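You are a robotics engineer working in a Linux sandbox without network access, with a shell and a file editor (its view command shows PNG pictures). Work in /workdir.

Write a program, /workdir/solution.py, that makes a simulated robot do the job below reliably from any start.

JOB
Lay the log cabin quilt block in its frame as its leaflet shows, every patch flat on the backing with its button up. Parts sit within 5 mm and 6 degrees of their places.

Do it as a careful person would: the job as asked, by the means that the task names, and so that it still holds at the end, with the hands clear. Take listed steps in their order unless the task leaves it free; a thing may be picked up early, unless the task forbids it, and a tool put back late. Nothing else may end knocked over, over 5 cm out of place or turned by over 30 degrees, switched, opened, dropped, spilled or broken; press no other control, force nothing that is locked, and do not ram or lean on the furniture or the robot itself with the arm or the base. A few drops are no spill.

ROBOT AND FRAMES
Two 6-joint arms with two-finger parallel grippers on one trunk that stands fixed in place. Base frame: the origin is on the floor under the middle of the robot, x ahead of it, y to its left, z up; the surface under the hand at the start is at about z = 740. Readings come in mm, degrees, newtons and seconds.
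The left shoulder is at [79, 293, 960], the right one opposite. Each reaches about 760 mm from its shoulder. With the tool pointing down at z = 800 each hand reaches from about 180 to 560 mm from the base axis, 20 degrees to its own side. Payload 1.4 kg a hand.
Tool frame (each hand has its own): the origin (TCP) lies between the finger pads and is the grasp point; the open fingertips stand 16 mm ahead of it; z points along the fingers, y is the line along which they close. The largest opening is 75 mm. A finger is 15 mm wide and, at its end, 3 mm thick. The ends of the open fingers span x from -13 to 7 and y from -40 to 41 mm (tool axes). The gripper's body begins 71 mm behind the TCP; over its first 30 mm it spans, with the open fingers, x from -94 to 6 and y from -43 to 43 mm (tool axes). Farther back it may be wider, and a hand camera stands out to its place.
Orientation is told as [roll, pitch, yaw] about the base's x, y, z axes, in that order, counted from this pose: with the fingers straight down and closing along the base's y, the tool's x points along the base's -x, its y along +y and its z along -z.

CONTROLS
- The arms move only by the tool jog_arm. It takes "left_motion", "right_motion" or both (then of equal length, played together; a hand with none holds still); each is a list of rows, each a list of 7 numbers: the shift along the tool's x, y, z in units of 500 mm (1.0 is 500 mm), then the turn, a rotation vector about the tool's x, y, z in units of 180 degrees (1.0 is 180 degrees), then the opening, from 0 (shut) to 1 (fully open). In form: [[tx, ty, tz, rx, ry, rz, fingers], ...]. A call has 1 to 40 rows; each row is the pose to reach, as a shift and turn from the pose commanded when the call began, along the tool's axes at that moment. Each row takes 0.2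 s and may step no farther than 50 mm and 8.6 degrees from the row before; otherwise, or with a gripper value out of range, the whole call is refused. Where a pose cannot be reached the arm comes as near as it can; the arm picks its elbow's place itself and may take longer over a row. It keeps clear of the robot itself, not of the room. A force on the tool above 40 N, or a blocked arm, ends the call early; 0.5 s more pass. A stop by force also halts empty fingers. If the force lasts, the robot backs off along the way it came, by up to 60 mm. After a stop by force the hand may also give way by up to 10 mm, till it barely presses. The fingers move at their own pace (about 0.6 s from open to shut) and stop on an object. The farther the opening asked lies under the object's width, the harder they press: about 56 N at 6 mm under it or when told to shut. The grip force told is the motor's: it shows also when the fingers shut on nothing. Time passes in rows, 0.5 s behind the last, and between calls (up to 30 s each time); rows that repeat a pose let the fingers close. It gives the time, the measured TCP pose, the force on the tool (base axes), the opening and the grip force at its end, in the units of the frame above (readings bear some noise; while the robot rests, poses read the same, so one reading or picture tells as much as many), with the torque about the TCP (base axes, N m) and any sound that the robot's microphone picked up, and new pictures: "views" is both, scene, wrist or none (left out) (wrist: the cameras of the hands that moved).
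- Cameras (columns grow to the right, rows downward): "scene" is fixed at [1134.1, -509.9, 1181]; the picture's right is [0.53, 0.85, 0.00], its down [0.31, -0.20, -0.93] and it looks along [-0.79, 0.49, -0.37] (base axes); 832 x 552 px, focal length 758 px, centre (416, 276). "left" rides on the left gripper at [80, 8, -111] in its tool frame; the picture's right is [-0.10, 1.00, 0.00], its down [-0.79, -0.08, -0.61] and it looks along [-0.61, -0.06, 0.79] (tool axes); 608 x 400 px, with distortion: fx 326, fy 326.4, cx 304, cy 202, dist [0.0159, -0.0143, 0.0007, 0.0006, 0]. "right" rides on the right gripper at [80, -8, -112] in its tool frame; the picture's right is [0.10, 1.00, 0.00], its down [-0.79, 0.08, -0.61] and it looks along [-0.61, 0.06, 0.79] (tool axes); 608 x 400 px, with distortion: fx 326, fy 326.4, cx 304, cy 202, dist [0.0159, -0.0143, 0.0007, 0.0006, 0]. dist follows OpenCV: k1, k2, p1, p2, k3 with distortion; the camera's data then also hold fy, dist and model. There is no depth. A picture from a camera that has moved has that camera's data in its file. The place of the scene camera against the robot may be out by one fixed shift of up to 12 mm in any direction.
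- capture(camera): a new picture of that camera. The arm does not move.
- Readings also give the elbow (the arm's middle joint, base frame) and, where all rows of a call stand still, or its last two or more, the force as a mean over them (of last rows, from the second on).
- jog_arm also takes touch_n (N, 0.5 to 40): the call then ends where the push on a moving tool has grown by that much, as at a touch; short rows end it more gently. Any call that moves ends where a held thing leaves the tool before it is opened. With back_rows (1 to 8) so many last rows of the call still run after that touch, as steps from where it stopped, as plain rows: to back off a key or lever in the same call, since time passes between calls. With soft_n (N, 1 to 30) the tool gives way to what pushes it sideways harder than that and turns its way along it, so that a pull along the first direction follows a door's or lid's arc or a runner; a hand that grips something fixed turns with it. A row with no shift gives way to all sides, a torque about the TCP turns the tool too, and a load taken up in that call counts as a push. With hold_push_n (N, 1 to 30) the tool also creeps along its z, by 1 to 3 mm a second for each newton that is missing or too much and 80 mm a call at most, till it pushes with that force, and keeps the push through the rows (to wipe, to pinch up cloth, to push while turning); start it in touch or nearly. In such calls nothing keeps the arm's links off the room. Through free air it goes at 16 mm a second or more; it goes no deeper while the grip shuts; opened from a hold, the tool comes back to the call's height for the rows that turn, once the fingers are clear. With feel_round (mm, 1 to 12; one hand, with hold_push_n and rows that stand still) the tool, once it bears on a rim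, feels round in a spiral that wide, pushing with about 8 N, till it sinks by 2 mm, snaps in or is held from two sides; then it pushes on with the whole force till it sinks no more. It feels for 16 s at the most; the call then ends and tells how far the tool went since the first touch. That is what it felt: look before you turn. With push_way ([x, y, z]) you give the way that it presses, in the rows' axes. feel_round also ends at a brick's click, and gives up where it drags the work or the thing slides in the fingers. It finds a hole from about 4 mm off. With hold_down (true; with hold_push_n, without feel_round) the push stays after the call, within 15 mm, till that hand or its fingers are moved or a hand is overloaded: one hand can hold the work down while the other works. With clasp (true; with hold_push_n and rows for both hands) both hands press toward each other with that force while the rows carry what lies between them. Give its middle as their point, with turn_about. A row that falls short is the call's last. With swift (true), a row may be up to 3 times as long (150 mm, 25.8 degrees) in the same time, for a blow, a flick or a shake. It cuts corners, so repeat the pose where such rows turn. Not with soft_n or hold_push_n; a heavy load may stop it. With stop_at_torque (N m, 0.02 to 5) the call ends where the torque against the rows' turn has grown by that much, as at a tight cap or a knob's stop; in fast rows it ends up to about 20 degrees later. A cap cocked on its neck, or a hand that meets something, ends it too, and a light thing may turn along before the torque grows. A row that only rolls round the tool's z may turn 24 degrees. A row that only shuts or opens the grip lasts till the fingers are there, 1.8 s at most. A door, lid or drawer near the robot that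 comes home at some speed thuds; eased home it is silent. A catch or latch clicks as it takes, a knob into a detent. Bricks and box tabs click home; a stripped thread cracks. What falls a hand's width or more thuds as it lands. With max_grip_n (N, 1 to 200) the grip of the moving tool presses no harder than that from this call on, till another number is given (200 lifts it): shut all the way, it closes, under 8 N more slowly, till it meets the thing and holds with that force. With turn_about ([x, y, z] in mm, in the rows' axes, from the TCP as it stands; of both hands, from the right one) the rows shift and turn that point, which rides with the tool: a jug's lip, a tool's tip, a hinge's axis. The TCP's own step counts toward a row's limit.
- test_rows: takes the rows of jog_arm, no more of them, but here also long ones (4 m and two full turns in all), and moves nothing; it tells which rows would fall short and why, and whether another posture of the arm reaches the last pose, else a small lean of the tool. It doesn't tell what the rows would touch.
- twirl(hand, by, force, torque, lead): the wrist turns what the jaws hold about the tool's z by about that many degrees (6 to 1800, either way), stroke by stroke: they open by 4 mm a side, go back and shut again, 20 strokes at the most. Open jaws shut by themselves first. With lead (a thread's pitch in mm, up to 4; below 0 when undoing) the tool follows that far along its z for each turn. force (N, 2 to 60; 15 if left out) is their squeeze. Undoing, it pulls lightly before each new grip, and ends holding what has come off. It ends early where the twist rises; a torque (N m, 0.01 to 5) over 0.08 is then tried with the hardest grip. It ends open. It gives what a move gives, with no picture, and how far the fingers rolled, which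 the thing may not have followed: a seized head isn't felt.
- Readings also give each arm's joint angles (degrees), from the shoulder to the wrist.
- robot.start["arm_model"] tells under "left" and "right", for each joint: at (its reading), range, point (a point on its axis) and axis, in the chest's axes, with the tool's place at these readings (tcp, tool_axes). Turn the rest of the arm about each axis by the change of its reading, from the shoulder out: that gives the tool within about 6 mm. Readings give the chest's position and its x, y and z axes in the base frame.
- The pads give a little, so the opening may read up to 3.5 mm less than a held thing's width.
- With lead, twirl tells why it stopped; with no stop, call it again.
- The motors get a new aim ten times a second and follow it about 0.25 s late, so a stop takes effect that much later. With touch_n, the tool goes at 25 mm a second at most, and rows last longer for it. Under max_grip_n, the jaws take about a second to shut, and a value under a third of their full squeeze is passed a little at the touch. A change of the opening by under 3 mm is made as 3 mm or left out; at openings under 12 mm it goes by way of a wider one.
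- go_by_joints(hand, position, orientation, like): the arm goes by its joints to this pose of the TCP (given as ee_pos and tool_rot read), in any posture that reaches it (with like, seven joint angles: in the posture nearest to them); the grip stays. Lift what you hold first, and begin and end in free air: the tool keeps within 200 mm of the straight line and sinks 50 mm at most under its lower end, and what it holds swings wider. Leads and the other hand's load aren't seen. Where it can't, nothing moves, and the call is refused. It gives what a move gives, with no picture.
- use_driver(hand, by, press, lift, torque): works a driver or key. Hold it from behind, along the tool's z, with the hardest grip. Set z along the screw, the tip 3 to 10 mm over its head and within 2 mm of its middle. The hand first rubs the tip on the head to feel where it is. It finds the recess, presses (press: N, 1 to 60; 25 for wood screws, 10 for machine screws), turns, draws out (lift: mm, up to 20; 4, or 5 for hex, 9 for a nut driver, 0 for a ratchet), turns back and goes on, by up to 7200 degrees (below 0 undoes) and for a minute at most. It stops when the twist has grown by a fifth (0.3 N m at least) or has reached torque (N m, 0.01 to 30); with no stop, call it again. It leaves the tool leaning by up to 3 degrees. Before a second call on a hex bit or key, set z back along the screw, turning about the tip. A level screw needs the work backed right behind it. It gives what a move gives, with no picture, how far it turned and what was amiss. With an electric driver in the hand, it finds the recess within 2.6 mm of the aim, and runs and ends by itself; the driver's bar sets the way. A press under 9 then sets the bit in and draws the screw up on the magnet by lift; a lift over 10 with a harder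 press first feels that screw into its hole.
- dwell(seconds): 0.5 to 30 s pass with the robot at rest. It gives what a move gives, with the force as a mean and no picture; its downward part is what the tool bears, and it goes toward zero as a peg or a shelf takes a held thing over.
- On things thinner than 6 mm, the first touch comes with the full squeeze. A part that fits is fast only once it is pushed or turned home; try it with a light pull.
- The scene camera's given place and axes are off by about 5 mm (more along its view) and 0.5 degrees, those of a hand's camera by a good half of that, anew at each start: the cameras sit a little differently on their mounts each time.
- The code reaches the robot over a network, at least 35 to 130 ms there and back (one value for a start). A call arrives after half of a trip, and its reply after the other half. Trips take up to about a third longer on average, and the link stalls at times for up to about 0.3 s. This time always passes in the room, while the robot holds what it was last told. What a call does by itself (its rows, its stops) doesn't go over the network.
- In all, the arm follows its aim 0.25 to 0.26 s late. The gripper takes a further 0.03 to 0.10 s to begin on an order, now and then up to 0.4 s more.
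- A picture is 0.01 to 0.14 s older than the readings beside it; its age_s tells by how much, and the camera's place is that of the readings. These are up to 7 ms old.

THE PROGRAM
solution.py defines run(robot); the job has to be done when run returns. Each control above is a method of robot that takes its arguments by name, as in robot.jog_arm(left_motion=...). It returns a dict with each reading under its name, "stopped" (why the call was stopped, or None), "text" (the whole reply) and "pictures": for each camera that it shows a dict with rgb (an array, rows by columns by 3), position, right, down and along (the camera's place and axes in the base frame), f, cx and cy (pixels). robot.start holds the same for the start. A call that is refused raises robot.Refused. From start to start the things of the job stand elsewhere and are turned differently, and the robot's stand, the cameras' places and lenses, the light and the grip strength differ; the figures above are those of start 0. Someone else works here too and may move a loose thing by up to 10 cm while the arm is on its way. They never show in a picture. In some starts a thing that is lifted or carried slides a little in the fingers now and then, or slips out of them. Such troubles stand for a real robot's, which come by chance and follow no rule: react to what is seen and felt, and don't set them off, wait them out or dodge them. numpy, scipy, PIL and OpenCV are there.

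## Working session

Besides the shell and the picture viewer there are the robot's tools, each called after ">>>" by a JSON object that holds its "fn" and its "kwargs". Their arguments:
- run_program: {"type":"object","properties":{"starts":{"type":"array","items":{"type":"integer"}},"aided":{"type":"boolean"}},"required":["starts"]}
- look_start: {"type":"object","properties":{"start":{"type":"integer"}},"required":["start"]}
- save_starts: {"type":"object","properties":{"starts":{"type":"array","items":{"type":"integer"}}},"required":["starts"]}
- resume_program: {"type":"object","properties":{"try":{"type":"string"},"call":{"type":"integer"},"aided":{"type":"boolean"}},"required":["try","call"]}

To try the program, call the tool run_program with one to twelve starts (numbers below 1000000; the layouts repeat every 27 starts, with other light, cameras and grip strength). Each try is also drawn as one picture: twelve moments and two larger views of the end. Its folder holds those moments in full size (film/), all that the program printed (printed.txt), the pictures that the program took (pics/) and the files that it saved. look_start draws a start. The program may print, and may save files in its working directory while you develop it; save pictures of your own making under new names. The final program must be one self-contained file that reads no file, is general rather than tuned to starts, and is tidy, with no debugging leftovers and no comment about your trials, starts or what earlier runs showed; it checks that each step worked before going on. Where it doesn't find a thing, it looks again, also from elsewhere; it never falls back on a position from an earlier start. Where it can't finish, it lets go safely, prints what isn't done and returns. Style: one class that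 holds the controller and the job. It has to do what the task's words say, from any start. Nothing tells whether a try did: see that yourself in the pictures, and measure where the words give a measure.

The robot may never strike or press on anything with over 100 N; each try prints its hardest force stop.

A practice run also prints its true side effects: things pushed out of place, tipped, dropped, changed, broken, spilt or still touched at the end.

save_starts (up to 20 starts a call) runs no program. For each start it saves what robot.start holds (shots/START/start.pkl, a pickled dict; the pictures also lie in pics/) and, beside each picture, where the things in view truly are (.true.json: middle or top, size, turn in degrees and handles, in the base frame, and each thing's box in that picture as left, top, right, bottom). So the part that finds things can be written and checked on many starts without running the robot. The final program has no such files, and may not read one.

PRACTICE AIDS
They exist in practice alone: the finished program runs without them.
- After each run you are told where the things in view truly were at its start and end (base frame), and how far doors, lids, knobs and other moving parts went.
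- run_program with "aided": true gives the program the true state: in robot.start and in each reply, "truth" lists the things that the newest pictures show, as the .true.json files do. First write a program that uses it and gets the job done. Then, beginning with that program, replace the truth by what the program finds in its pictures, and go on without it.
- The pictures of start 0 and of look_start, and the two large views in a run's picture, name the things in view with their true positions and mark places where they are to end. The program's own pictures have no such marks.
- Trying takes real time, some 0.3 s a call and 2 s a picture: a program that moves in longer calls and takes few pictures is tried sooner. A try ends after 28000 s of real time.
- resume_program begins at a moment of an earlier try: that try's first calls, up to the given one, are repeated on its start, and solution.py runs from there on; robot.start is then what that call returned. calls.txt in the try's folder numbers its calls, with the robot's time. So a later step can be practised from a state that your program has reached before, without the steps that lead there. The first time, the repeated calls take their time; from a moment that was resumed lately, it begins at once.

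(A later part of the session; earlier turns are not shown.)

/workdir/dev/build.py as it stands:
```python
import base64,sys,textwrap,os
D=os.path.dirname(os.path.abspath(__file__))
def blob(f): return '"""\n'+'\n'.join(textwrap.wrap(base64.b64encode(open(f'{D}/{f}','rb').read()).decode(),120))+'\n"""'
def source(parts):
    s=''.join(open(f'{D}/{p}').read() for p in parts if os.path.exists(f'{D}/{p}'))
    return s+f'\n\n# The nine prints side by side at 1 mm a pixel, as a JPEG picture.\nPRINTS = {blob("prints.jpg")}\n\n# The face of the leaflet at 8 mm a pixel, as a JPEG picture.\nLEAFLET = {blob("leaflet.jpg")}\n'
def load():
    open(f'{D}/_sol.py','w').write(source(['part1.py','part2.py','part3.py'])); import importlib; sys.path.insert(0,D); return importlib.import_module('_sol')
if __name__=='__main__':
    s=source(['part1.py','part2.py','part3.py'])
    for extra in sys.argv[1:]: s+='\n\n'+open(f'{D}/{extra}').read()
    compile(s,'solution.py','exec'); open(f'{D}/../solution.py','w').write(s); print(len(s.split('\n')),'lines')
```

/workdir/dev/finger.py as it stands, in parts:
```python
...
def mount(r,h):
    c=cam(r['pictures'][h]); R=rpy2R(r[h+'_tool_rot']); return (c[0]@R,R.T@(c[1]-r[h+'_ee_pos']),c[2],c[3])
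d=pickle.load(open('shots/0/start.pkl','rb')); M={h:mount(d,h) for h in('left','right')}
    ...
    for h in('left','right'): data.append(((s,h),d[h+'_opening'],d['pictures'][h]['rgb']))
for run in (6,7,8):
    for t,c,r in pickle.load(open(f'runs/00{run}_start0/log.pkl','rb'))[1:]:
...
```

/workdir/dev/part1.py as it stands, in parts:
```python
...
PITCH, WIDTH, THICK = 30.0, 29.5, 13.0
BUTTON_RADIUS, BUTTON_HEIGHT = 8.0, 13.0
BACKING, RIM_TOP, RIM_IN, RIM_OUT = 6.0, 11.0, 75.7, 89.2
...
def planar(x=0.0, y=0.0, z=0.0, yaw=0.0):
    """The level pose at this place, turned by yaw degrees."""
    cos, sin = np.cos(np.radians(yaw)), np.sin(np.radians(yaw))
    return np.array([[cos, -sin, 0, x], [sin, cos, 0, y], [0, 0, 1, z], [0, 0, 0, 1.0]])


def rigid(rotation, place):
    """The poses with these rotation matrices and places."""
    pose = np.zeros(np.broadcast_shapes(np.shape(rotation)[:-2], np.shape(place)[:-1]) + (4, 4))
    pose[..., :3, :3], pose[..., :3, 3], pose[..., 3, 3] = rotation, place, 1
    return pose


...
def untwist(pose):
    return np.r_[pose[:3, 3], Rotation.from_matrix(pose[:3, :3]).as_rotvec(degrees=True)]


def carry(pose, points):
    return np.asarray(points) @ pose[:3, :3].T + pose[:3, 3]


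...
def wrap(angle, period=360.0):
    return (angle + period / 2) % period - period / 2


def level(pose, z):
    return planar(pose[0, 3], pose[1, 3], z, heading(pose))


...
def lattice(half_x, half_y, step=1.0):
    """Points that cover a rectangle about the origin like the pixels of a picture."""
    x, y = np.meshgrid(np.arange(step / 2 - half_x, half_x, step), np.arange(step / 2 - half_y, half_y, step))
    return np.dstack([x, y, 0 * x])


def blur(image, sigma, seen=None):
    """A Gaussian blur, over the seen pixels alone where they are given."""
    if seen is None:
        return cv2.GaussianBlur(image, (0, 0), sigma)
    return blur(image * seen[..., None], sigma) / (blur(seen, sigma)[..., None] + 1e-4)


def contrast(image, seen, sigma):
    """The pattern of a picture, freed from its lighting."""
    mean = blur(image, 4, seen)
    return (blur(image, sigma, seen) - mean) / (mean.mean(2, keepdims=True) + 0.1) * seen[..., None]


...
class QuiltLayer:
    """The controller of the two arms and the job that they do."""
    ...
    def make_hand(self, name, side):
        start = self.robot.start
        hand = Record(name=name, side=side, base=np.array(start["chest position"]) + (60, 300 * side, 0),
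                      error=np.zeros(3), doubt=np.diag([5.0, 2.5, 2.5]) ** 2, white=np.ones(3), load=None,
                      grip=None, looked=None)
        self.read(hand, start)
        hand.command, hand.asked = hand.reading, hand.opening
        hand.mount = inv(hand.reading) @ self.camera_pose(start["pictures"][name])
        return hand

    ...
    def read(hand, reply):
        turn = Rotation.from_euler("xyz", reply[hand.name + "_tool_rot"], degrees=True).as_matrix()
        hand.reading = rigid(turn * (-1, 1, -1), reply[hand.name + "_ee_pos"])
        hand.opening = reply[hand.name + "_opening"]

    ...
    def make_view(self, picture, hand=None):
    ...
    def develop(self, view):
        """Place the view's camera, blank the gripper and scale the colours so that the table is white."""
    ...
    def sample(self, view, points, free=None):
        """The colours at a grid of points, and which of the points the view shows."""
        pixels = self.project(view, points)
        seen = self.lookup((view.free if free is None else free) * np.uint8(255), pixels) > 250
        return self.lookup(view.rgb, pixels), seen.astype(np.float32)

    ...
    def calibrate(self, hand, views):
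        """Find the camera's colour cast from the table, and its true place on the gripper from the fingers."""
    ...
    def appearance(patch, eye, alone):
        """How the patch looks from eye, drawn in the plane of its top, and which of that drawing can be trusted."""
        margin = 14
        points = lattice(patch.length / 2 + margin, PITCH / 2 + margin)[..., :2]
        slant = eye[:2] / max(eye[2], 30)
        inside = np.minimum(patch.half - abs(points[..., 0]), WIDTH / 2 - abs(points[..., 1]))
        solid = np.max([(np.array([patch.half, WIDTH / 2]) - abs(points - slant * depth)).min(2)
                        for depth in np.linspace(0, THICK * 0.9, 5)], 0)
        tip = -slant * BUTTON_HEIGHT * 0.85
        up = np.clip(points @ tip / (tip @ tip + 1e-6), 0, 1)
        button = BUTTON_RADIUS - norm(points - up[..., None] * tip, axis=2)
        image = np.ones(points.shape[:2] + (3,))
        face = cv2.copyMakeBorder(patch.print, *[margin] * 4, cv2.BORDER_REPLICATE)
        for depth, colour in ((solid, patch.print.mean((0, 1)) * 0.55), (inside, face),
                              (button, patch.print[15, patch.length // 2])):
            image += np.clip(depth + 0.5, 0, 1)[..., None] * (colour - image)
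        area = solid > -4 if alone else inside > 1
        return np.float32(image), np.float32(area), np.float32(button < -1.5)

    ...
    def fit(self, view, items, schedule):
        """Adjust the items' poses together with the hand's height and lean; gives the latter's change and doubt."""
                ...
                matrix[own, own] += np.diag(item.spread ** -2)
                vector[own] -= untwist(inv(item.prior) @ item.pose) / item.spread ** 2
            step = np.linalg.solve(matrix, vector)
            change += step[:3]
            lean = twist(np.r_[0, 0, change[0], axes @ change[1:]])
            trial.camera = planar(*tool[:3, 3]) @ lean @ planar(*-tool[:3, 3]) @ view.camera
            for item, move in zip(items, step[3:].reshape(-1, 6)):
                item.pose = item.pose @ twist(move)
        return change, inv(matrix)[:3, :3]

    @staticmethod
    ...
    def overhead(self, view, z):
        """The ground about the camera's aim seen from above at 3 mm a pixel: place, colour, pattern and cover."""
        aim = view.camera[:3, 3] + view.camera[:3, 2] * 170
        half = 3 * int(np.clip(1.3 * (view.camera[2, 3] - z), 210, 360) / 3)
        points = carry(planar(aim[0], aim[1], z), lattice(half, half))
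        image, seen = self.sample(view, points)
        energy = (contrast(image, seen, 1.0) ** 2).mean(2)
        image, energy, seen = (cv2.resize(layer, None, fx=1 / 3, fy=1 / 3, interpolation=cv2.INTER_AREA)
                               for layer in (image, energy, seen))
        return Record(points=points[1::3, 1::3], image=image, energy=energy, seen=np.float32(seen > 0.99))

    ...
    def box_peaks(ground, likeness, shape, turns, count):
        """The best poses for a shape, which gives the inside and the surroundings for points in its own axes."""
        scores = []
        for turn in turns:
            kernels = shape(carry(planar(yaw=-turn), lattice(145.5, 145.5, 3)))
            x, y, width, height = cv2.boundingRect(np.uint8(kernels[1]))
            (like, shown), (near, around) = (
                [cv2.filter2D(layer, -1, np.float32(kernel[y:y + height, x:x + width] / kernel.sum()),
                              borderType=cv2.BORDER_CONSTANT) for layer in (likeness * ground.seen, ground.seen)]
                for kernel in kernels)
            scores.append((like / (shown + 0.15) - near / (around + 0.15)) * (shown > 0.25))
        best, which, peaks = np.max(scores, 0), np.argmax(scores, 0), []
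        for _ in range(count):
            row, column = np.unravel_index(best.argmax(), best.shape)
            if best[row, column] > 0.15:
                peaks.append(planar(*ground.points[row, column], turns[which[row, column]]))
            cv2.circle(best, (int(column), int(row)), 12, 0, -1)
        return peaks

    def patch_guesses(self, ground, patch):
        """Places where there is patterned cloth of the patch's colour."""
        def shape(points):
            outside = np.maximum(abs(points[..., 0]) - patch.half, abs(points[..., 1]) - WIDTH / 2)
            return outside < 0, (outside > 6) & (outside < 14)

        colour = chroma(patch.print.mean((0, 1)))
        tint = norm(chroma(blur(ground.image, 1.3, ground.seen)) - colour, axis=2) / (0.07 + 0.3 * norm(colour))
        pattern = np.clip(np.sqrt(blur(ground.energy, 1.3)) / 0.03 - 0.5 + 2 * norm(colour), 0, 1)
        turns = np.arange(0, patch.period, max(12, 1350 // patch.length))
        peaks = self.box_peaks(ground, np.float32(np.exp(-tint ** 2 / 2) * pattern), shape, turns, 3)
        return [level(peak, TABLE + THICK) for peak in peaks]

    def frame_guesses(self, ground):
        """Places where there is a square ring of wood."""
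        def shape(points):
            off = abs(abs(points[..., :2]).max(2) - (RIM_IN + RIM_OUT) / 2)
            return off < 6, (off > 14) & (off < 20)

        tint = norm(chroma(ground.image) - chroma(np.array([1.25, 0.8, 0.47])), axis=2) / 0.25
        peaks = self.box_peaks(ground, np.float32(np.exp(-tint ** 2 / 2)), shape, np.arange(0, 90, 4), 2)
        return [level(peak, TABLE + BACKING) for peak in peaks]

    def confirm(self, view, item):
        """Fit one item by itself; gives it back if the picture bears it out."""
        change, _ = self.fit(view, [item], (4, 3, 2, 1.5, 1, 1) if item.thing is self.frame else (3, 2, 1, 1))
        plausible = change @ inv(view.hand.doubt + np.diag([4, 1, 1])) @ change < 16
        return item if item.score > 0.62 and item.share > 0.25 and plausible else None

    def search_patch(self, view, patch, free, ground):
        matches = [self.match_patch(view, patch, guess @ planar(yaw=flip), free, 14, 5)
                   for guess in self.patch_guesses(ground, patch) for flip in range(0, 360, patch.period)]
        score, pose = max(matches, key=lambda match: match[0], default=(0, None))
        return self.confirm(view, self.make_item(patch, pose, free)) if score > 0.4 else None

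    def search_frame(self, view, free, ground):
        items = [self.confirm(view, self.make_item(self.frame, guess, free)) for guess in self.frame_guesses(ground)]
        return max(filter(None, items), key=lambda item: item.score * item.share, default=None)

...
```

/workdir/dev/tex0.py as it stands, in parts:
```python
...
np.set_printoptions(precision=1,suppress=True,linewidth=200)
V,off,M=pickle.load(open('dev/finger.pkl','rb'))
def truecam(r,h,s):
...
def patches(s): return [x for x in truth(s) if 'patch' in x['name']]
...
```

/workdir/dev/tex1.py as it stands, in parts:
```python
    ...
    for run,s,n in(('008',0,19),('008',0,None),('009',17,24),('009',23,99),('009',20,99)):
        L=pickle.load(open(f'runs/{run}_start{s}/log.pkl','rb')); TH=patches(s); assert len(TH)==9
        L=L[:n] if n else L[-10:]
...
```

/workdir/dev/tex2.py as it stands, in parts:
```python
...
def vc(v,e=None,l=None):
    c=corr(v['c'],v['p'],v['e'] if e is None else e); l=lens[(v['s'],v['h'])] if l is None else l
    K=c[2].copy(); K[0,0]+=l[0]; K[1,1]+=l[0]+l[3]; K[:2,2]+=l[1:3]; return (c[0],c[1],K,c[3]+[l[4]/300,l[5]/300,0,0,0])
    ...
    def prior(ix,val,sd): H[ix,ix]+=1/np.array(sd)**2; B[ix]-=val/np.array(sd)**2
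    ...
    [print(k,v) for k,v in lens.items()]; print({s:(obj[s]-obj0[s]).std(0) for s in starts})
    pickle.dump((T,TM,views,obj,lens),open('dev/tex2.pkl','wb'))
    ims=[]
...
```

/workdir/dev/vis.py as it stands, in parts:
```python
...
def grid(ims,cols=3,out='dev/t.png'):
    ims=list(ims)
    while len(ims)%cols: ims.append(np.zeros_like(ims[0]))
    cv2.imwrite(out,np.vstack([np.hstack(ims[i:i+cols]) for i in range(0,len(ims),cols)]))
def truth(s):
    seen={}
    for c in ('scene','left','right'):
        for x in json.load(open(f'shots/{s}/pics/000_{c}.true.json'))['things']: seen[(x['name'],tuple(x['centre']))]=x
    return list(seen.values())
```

```bash
cd /workdir; sed -i 's/np.array(\[1.25, 0.8, 0.47\])/np.array([1.0, 0.73, 0.47])/' dev/part1.py
cat > dev/t_find.py <<'E'
import sys,time; sys.path.insert(0,'dev')
import build; S=build.load()
from vis import *
import tex2
from types import SimpleNamespace as NS
np.set_printoptions(precision=1,suppress=True,linewidth=200)
V,off,M=pickle.load(open('dev/finger.pkl','rb'))
T,TM,views,obj,lens=pickle.load(open('dev/tex2.pkl','rb')); tex2.lens.update(lens)
def runs():
    i=0
    for run,s,n in(('008',0,19),('008',0,None),('009',17,24),('009',23,99),('009',20,99)):
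        L=pickle.load(open(f'runs/{run}_start{s}/log.pkl','rb')); st=L[0][2]; L=L[:n] if n else L[-10:]; R=[]
        for tag,cm,r in L:
            if tag=='tex' and cm[0] in r.get('pictures',{}): R.append((cm[0],r,views[i])); i+=1
        yield s,st,R
if __name__=='__main__':
  stat=np.zeros((10,4),int); E=[]
  for s,st,R in runs():
    q=S.QuiltLayer(NS(start=st)); TH=[x for x in truth(s) if 'patch' in x['name']]+[x for x in truth(s) if 'frame' in x['name']]
    for h in q.hands:
        vs=[]
        for n,r,v in R:
            if n==h.name: q.read(h,r); vs.append(q.make_view(r['pictures'][n],h)); vs[-1].ref=v
        if not vs: continue
        m0=h.mount; q.calibrate(h,vs[:5]); print(s,h.name,'mount',h.mount[:3,3]-m0[:3,3],off[(s,h.name)][:3],h.white*100)
        for v in vs:
            t=time.time(); h.doubt=h.doubt+np.diag([2,.5,.5])**2; q.develop(v); g=q.overhead(v,747); ref=v.ref; c=tex2.vc(ref); C=S.rigid(c[0].T,c[1]); items=[]; line=''
            for k,th in enumerate(q.patches+[q.frame]):
                it=q.search_patch(v,th,v.free,g) if k<9 else q.search_frame(v,v.free,g)
                o=obj[s][k] if k<9 else [*TH[9]['centre'][:2],TH[9]['yaw']]
                P=S.planar(o[0],o[1],752 if k<9 else 746,o[2]+90); rel=v.camera@np.linalg.inv(C)@P
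                vis=q.sample(v,S.carry(rel,S.lattice(*((th.half,15) if k<9 else (89,89)),2)))[1].mean()
                if it: it.P=P; it.k=k; items.append(it)
                elif vis>.6 and np.linalg.norm(rel[:3,3]-v.camera[:3,3])<350 and ref['ncc'].max()>.8: stat[k,1]+=1; line+=f' miss:{th.name}({vis:.1f},{np.linalg.norm(rel[:3,3]-v.camera[:3,3]):.0f})'
            if items:
                ch,h.doubt=q.fit(v,items,(2,1,1)); h.error=h.error+ch; q.develop(v)
            for it in items:
                e=S.untwist(np.linalg.inv(it.P)@C@np.linalg.inv(v.camera)@it.pose); e[5]=S.wrap(e[5],it.thing.period)
                if ref['ncc'].max()>.8 and ref['sd'][3:].max()<.5:
                    bad=np.hypot(*e[:2])>3 or abs(e[5])>3; stat[it.k,2 if bad else 0]+=1
                    if bad: line+=f' BAD:{it.thing.name} {e[[0,1,5]]} {it.score:.2f} {it.share:.2f}'
                    else: E.append((it.k,it.score,*e))
            if line: print([id(x) for x in views].index(id(ref)),round(time.time()-t,1),h.error,line)
  print(stat.T); E=np.array(E)
  for k in range(10): e=E[E[:,0]==k]; print(k,np.percentile(e[:,1],[0,50])*100,e[:,2:].mean(0),e[:,2:].std(0))
E
time python dev/t_find.py 2>&1 | cut -c1-200 | tail -70
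```

```text
8 2.1 [-2.3  0.4  2.8]  miss:white(1.0,184) miss:pink(0.6,245) BAD:purple [-7.7  2.8  0.1] 0.91 0.61
9 2.4 [-2.3  0.7  3.1]  miss:white(1.0,162) BAD:yellow [ 0.9 -0.8 -3. ] 0.84 1.00 BAD:pink [ 28.7 -30.4 -89.9] 0.84 0.42
10 3.2 [-3.9  0.6  3.4]  miss:white(1.0,165)
12 3.2 [-5.2  1.   3.4]  BAD:frame [ 0.5 -3.6 -0.4] 0.94 1.00
13 3.1 [-4.6  0.7  3.4]  miss:white(0.6,170) miss:pink(0.9,259) BAD:yellow [-44.2 -91.6   9.5] 0.64 0.45
14 3.0 [-5.8  0.9  3.5]  BAD:frame [ 1.  -4.1 -0.1] 0.84 1.00
0 left mount [-2.7 -1.6  1.7] [-0.8 -2.9  1.8] [112.3 100.   81.6]
15 3.6 [-1.2  0.4  2. ]  miss:purple(0.8,237) BAD:white [ 1.4 -3.6  9.1] -0.09 0.70
16 3.6 [-0.2  1.2  2.5]  miss:white(0.9,230)
17 3.1 [-0.6  1.3  2. ]  miss:white(1.0,247) BAD:teal [-7.5 -2.4  1.8] -0.21 0.61
18 3.0 [-0.4  0.1  1.8]  BAD:yellow [-231.6   -2.4  -12.5] 0.38 0.90 BAD:purple [-3.1 -1.2 -1.4] 0.50 1.00
19 2.9 [0.8 1.2 1.4]  miss:pink(0.7,350) BAD:white [-1.7 -0.3 -4.9] 0.06 0.96
20 3.0 [0.8 1.3 2.7]  miss:white(1.0,229) miss:blue(0.8,162) miss:pink(0.7,347)
22 3.0 [-0.7  2.6  2.8]  miss:blue(1.0,196) BAD:yellow [ 0.3  0.6 -3. ] 0.85 0.98 BAD:green [-2.4  2.8  0.4] 0.95 0.80
23 2.7 [-1.2  2.7  2.9]  BAD:green [-2.4  2.7  0.3] 0.93 0.39
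17 right mount [1.8 4.4 2.4] [2.3 3.8 3.4] [108.6 100.   76.3]
24 2.5 [-1.6 -0.9 -1.3]  BAD:red [ 5.6  0.9 -3.3] 0.74 0.59 BAD:green [45.9 -1.7  8.2] 0.11 0.48
25 3.0 [-1.8 -1.3 -1.5]  miss:yellow(0.9,249) miss:pink(0.8,301)
26 2.7 [-2.7 -1.8 -2. ]  BAD:red [ 2.3 -0.8 -3.6] 0.78 0.58 BAD:pink [ 2.   2.5 -0.1] 0.87 0.33
29 2.6 [ 0.4 -2.  -2.1]  miss:white(1.0,180)
30 2.2 [ 0.9 -1.8 -1.6]  miss:white(1.0,182) BAD:pink [-8.3 -0.6  0.2] 0.65 0.49
31 3.4 [ 2.2 -2.  -1.7]  miss:white(1.0,180) miss:cream(0.6,286)
33 3.2 [-6.  -2.3 -1. ]  BAD:teal [ 4.6  2.7 -0. ] 0.82 0.44 BAD:green [-0.1  8.3 -0.2] 0.55 1.00 BAD:purple [ 0.1  8.3 -0.1] 0.70 0.45
34 2.9 [-2.7 -2.1 -1.7]  miss:pink(1.0,177) BAD:teal [-7.8 -3.6 -0.4] 0.57 0.53 BAD:purple [-0.2 -9.1 -0.5] 0.39 0.59
38 3.0 [ 1.7 -1.9 -2.2]  miss:white(1.0,208) BAD:frame [-4.   2.3  0.1] 0.69 1.00
23 right mount [-0.9 -1.5  2.5] [-0.4 -2.6  2.8] [106.9 100.   83.4]
23 left mount [-0.3  0.8 -1.3] [ 1.1  1.1 -3.5] [103.3 100.   85.4]
53 3.6 [ 1.9  0.  -0.9]  BAD:pink [ 8.3 -0.1  0.6] 0.46 1.00 BAD:green [-4.3 -4.6 -0.1] 0.30 0.58
55 2.9 [ 4.2  0.5 -0. ]  miss:white(1.0,243)
56 3.4 [4.  0.1 0.2]  miss:white(0.7,269) miss:pink(1.0,333) BAD:green [-2.4  6.7 -4.5] -0.41 0.53
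57 3.4 [2.9 0.4 0.5]  miss:white(1.0,244) BAD:red [-335.5  233.8   10.7] 0.83 0.32 BAD:yellow [-509.8  240.7  -30.1] 0.82 0.36 BAD:teal [-4.8  4.2  3. ] 0.34 1.00
58 3.6 [3.5 1.4 1.2]  BAD:green [-10.6  -5.4   0.6] 0.13 0.35 BAD:purple [10.6  4.2 -0.1] 0.75 0.65 BAD:frame [-1.3  6.1  0.4] 0.56 1.00
62 3.1 [1.6 2.3 1.8]  BAD:yellow [ 6.5  0.6 -1. ] 0.24 0.97
63 3.4 [1.2 2.  1.3]  BAD:yellow [-229.4  -56.2   15.5] 0.72 1.00
64 2.8 [1.  1.8 1.6]  miss:white(1.0,292) BAD:yellow [-228.3  -57.    13.6] 0.62 0.42 BAD:pink [-52.3  -0.2   0.3] 0.86 0.46
65 3.1 [3.2 1.4 1.5]  miss:white(1.0,188) BAD:red [ 4.6 -3.1 -2. ] 0.12 1.00
66 3.7 [3.5 1.3 1.1]  miss:white(1.0,190)
67 2.9 [2.3 1.  1.5]  miss:white(1.0,184)
68 2.7 [2.4 1.2 1.1]  BAD:pink [-24.3 -30.5  89.5] 0.82 0.43
69 2.8 [0.9 1.5 1.5]  miss:white(1.0,241)
20 right mount [-1.   2.   2.8] [-0.3  0.5  3.9] [106.9 100.   81.4]
70 2.8 [-1.7 -1.4 -2.5]  BAD:teal [6.6 3.  0.9] 0.55 1.00 BAD:green [ 3.  -7.8 -2.9] -0.10 0.38
73 2.5 [ 1.1 -1.6 -2.5]  miss:white(1.0,253)
74 2.1 [ 3.5 -1.5 -3.4]  BAD:pink [ 10.7 -10.8  -0.1] 0.49 0.98
75 2.9 [ 1.5 -1.4 -3.5]  miss:white(1.0,181) miss:pink(0.6,270)
76 2.5 [-0.5 -1.3 -3.2]  miss:white(1.0,177) BAD:yellow [  41.6 -473.5   33.6] 0.62 0.97 BAD:green [-2.4  3.1  0.3] 0.83 0.55
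77 3.4 [ 0.7 -1.4 -3. ]  miss:white(1.0,178) BAD:teal [-27.1  10.9 -63.1] 0.64 0.57
79 2.4 [ 0.  -1.2 -3.4]  miss:cream(1.0,177) BAD:frame [-2.1 29.   0.4] 0.67 0.00
80 2.4 [ 0.9 -1.1 -3. ]  miss:pink(0.9,257)
20 left mount [-5.3 -2.5  4.5] [-3.8 -2.3  2.5] [112.  100.   77.4]
85 3.1 [1.4 1.2 1. ]  BAD:green [-2.5 -4.7  0.1] 0.85 0.41
86 2.6 [0.5 1.5 1.4]  miss:white(0.9,250) BAD:green [-2.6  3.7  0.4] 0.95 0.34
88 3.1 [2.  1.4 0.6]  miss:white(1.0,279) BAD:purple [-33.7  -1.4   0. ] 0.86 0.38
89 3.3 [0.9 1.5 1.2]  miss:blue(0.8,250)
91 2.5 [1.3 1.2 1. ]  miss:white(0.9,260)
92 3.3 [0.3 1.5 1.3]  BAD:teal [-0.   8.2  1. ] 0.68 0.39
[[15 12  8 19 28 15 18 26 25  4]
 [ 0  1 31  0  3  9  2  0  2  0]
 [ 4 10  2  7  0  7  0 11  8  5]
 [ 0  0  0  0  0  0  0  0  0  0]]
0 [64.6 85.6] [ 0.1 -0.  -0.6  0.   0.1  0.3] [0.4 0.4 0.9 0.4 0.9 0.6]
1 [72.4 85.3] [ 0.2 -0.2  0.2 -0.   0.  -0.2] [0.4 0.7 0.8 0.5 0.6 1.2]
2 [61.9 96.9] [-0.4 -0.8 -0.3  0.  -0.   0.1] [0.7 0.9 0.3 0.1 0.2 0.3]
3 [73.3 97. ] [-0.5 -0.2 -0.  -0.  -0.   0. ] [0.9 0.4 0.3 0.2 0.3 0.3]
4 [93.6 98.1] [ 0.1 -0.  -0.2 -0.  -0.1 -0. ] [0.2 0.1 0.2 0.3 0.3 0.1]
5 [27.6 93.5] [ 0.3 -0.1 -0.3  0.1  0.   0.2] [0.6 0.6 0.9 0.4 0.4 0.3]
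6 [34.3 90.4] [-0.2  0.1 -0.4 -0.1 -0.   0.1] [0.5 0.4 1.1 0.4 0.4 0.2]
7 [90.  98.6] [ 0.  -0.  -0.   0.  -0.1  0. ] [0.1 0.1 0.3 0.2 0.5 0.1]
8 [88.1 97.4] [ 0.2 -0.2 -0.  -0.1 -0.  -0. ] [0.4 0.5 0.3 0.2 0.1 0. ]
9 [78.9 90.2] [-0.   0.2 -0.8  0.4  0.   0.2] [1.1 1.4 1.7 0.5 0.6 0.2]
real	4m32.567s
user	4m39.717s
sys	0m0.551s
```

```bash
cd /workdir; cat > dev/t_case.py <<'E'
import sys; sys.path.insert(0,'dev')
from t_find import *
def refview(i):
    v=views[i]; st=pickle.load(open(f'shots/{v["s"]}/start.pkl','rb')); q=S.QuiltLayer(NS(start=st)); c=tex2.vc(v); h=q.hands[0]
    w=NS(hand=None,raw=v['rgb'],focal=np.diag(c[2])[:2],centre=c[2][:2,2],dist=c[3],camera=S.rigid(c[0].T,c[1])); q.develop(w); w.free=v['m']; w.rgb/=np.median(w.rgb[v['m']>0],0)
    return q,w
if __name__=='__main__':
  rows=[]
  for i,k in((33,7),(53,5),(70,3),(74,5),(9,2),(75,2),(34,8),(62,1),(65,0),(79,6)):
    q,w=refview(i); o=obj[views[i]['s']][k]; P=S.planar(o[0],o[1],752,o[2]+90); p=q.patches[k]
    m,a,pl=q.appearance(p,S.carry(np.linalg.inv(P),w.camera[:3,3]),True); im,seen=q.sample(w,S.carry(P,S.lattice(a.shape[1]/2,a.shape[0]/2)))
    f,t=S.contrast(im,seen,1.),S.contrast(m,a,1.3); print(i,k,(f*t).sum()/np.sqrt((f*f*a[...,None]).sum()*(t*t*seen[...,None]).sum()))
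    for x in (im*136,m*136,f*300+128,t*300+128):
        o=np.zeros((60,180,3)); o[:58,:x.shape[1]]=x[...,::-1]; rows.append(cv2.resize(np.uint8(np.clip(o,0,255)),None,fx=2,fy=2))
  grid(rows,4)
E
python dev/t_case.py
```

```text
33 7 0.874325
53 5 0.74537975
70 3 0.87282306
74 5 0.70342433
9 2 0.9006604
75 2 0.8017377
34 8 0.8495139
62 1 0.6150159
65 0 0.7283774
79 6 0.8410324
```

View /workdir/dev/t.png

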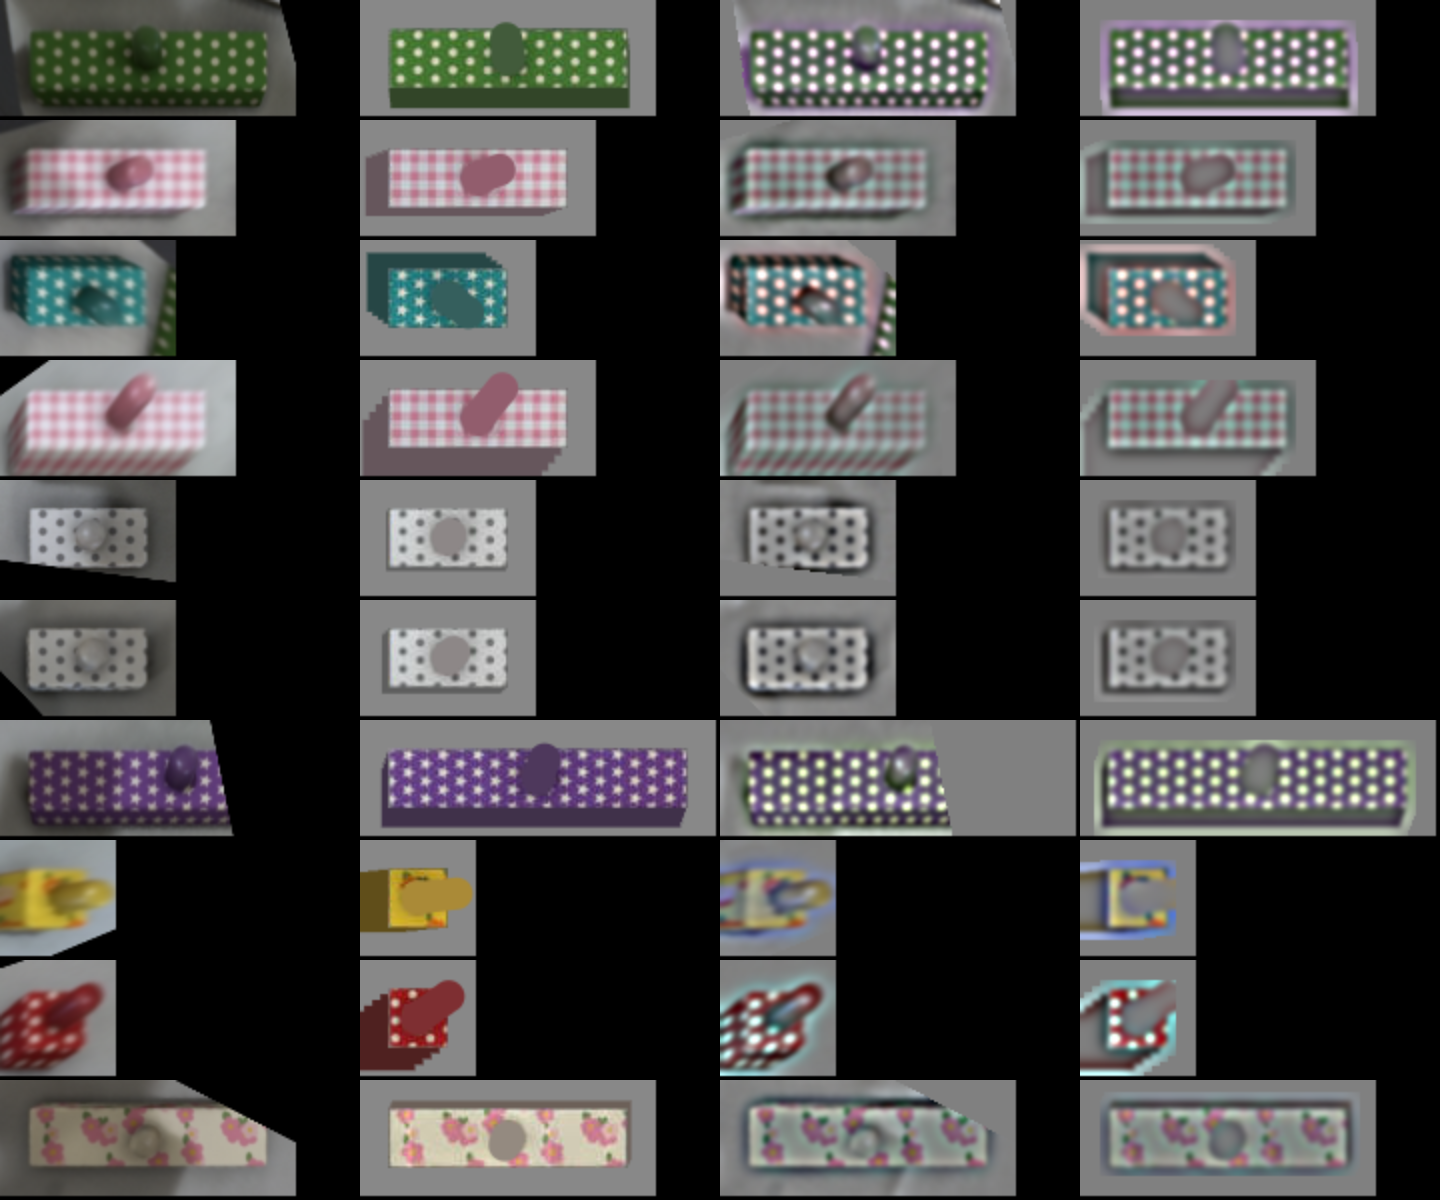

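```bash
cd /workdir; python - <<'E'
s=open('dev/part1.py').read()
def rep(a,b):
    global s
    assert s.count(a)==1,a
    s=s.replace(a,b)
rep('''        return change, inv(matrix)[:3, :3]
''','''        for item in items:
            item.in_camera = inv(trial.camera) @ item.pose
        return change, inv(matrix)[:3, :3]
''')
rep('''        plausible = change @''','''        item.prior, item.pose = level(item.pose, item.prior[2, 3]), view.camera @ item.in_camera
        plausible = change @''')
rep('''np.clip(np.sqrt(blur(ground.energy, 1.3)) / 0.03 - 0.5 + 2 * norm(colour), 0, 1)''','''np.clip(np.sqrt(blur(ground.energy, 0.8)) / 0.04 - 0.5 + 2 * norm(colour), 0, 1)''')
rep('''energy = (contrast(image, seen, 1.0) ** 2).mean(2)''','''energy = (contrast(image, seen, 0.8, 2) ** 2).mean(2)''')
rep('''def contrast(image, seen, sigma):''','''def contrast(image, seen, sigma, wide=4):''')
rep('''mean = blur(image, 4, seen)''','''mean = blur(image, wide, seen)''')
rep('''/ 0.04 - 0.5 + 2''','''/ 0.02 - 0.5 + 2''')
rep('BUTTON_RADIUS, BUTTON_HEIGHT = 8.0, 13.0','BUTTON_RADIUS, BUTTON_HEIGHT = 7.3, 13.0')
rep('tip = -slant * BUTTON_HEIGHT * 0.85','tip = -slant * BUTTON_HEIGHT * 0.7')
rep('''            if best[row, column] > 0.15:
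''','''            if best[row, column] > least:
''')
rep('''        for _ in range(count):
            row, column''','''        least = max(0.12, 0.5 * best.max())
        for _ in range(count):
            row, column''')
rep('''        return item if item.score > 0.62 and''','''        return item if item.score > 0.7 and''')
open('dev/part1.py','w').write(s)
s=open('dev/finger.py').read()
s=s.replace("return (c[0]@R,R.T@(c[1]-r[h+'_ee_pos']),c[2],c[3])","K=c[2].copy(); K[0,0]*=1.01; K[1,1]*=1.01; K[:2,2]+=[-.5,1.8]; return (c[0]@R,R.T@(c[1]-r[h+'_ee_pos']),K,c[3])").replace('dev/finger.pkl','dev/finger2.pkl').replace("for run in (6,7,8):","for run in (7,8):")
open('dev/finger2.py','w').write(s)
E
(python dev/finger2.py | tail -18) & (time python dev/t_find.py 2>&1 | cut -c1-200 | tail -50); wait
```

```text
5 [ 0.2 -0.7 -0.1] 0.22358471869904778
6 [ 0.1 -1.1  0.1] 0.20609683015787644
7 [-0.1 -0.1 -0.1] 0.23167437739253863
[[[-42.7  -2.1 -29.8]
  [ -4.7   0.   11.1]
  [  8.5  -1.4  16.3]
  [  6.3  -8.3 -11.9]
  [  6.2 -24.2 -49.3]
  [  6.3 -24.3 -59.9]]

 [[-43.6   0.7 -28.3]
  [ -6.6  -1.6  14.6]
  [  7.3  -0.4  18.8]
  [  7.4   5.6 -12.7]
  [  8.5  21.6 -52.9]
  [  9.   19.9 -59.2]]]
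left mean [-0.1  1.7 -0.2 -0.4  0.  -0. ] sd [1.9 1.6 3.5 0.2 0.2 0.1] max [4.7 5.  7.6 0.7 0.6 0.4] [-1.3 -3.2  2.2  0.2  0.6  0.4]
right mean [ 0.4 -1.7  0.3 -0.1  0.4  0.2] sd [1.7 1.8 2.8 0.2 0.2 0.2] max [4.2 5.8 5.8 0.4 0.6 0.6] [1.4 0.8 2.5 0.3 0.4 0.5]
9 2.6 [-2.2  0.7  3. ]  miss:white(1.0,162) BAD:pink [ 28.7 -30.4 -89.9] 0.84 0.40
10 3.3 [-3.9  0.6  3.4]  miss:white(1.0,165)
12 2.7 [-5.2  1.   3.4]  BAD:frame [ 0.5 -3.5 -0.4] 0.92 1.00
14 2.6 [-6.   0.9  3.4]  BAD:frame [ 1.  -4.1 -0.1] 0.84 1.00
0 left mount [-2.7 -1.6  1.7] [-0.8 -2.9  1.8] [112.3 100.   81.6]
15 3.1 [-0.2  2.1  2.1]  miss:purple(0.8,237)
17 2.7 [-0.3  1.6  2. ]  miss:white(1.0,247)
19 2.9 [-0.1  2.3  2.5]  miss:pink(0.7,350)
20 2.7 [0.2 1.8 2.6]  BAD:pink [ 5.1 -3.4 -1.3] 0.87 0.62
22 2.6 [-1.   2.7  2.7]  miss:blue(1.0,196) BAD:green [15.   2.9  0.4] 0.85 0.82
17 right mount [1.8 4.4 2.4] [2.3 3.8 3.4] [108.6 100.   76.3]
24 2.3 [-1.1 -1.8 -1.8]  BAD:red [ 2.6  0.4 -3.1] 0.72 0.60 BAD:green [52.4  0.2 -0.3] 0.83 0.48
25 2.8 [-1.4 -2.2 -1.7]  miss:yellow(0.9,249)
31 3.2 [ 2.  -2.1 -1.7]  miss:cream(0.6,286)
32 2.9 [-2.2 -2.3 -2. ]  miss:pink(0.9,227)
33 3.4 [-6.2 -2.3 -0.9]  BAD:purple [-7.6  2.9  0. ] 0.82 0.54
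38 2.9 [ 2.1 -1.9 -2.1]  BAD:frame [-4.1  2.4  0.1] 0.65 1.00
23 right mount [-0.9 -1.5  2.5] [-0.4 -2.6  2.8] [106.9 100.   83.4]
23 left mount [-0.3  0.8 -1.3] [ 1.1  1.1 -3.5] [103.3 100.   85.4]
53 2.9 [2.7 2.  1.2]  BAD:green [ 5.3 -0.8 -0. ] 0.91 0.71
57 2.9 [2.9 0.8 1.1]  BAD:red [-334.   230.9   10.5] 0.83 0.29 BAD:yellow [-509.3  239.5  -26.5] 0.82 0.31
62 2.2 [2.  2.5 1.5]  BAD:yellow [-3.5  0.3 -0.3] 0.78 1.00
66 3.5 [3.3 1.2 1. ]  BAD:cream [70.  -0.2 -0.1] 0.81 0.39
20 right mount [-1.   2.   2.8] [-0.3  0.5  3.9] [106.9 100.   81.4]
70 2.7 [-0.9 -1.9 -3.2]  BAD:green [-2.6  3.3  0.1] 0.94 0.41
73 2.6 [ 1.4 -1.2 -3.6]  BAD:yellow [-298.5 -552.9   44.8] 0.73 0.33
75 3.0 [ 1.2 -1.3 -3.5]  miss:pink(0.6,270)
76 2.8 [-0.7 -1.4 -3.1]  BAD:green [-2.7  3.3  0.2] 0.88 0.54
79 2.4 [-0.9 -1.  -3.3]  BAD:frame [-1.5 11.6  0.2] 0.90 0.38
80 2.2 [ 0.8 -1.1 -2.9]  miss:pink(0.9,257)
20 left mount [-5.3 -2.5  4.5] [-3.8 -2.3  2.5] [112.  100.   77.4]
85 3.1 [1.5 1.5 0.8]  BAD:green [-2.7  2.8  0. ] 0.94 0.47
86 2.5 [0.4 1.5 1.4]  miss:white(0.9,250) BAD:green [-72.5   3.4   0.4] 0.87 0.36
88 2.4 [2.  1.3 0.5]  miss:white(1.0,279) BAD:purple [-16.2  -1.4  -0. ] 0.86 0.36
89 2.5 [0.9 1.5 1.2]  miss:blue(0.8,250)
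91 2.1 [1.3 1.2 0.9]  miss:white(0.9,260)
[[17 14 29 24 29 26 22 30 28  6]
 [ 0  1  9  0  2  4  1  0  2  0]
 [ 2  4  0  0  0  2  1  8  4  4]
 [ 0  0  0  0  0  0  0  0  0  0]]
0 [63.2 84.8] [ 0.4 -0.1 -0.3  0.  -0.1 -0. ] [0.7 0.4 0.6 0.2 0.3 0.8]
1 [72.5 85.5] [ 0.3 -0.2 -0.1  0.1  0.1 -0.6] [0.4 0.6 0.5 0.2 0.2 1.2]
2 [71.6 96.3] [-0.3 -0.4 -0.  -0.  -0.   0. ] [0.6 0.9 0.3 0.1 0.1 0.1]
3 [89.1 97.4] [-0.3 -0.2 -0.  -0.   0.  -0. ] [0.7 0.3 0.3 0.2 0.1 0.2]
4 [93.6 98.3] [ 0.1 -0.1 -0.2  0.   0.  -0. ] [0.2 0.2 0.3 0.2 0.1 0.1]
5 [88.5 94.3] [ 0.1 -0.2 -0.2  0.   0.   0. ] [0.3 0.3 0.5 0.2 0.2 0.1]
6 [84.8 90.5] [-0.1  0.2 -0.1 -0.   0.1  0.1] [0.2 0.3 0.3 0.2 0.1 0.2]
7 [95.2 98.6] [-0.  -0.  -0.1  0.1  0.  -0. ] [0.1 0.1 0.3 0.2 0.1 0. ]
8 [88.7 97.6] [ 0.2 -0.2 -0.1  0.  -0.  -0. ] [0.4 0.4 0.2 0.1 0.1 0.1]
9 [83.5 91. ] [ 0.4  0.2 -1.2  0.4 -0.1 -0.1] [1.  1.5 1.3 0.5 0.3 0.3]
real	4m16.461s
user	4m24.834s
sys	0m0.500s
```

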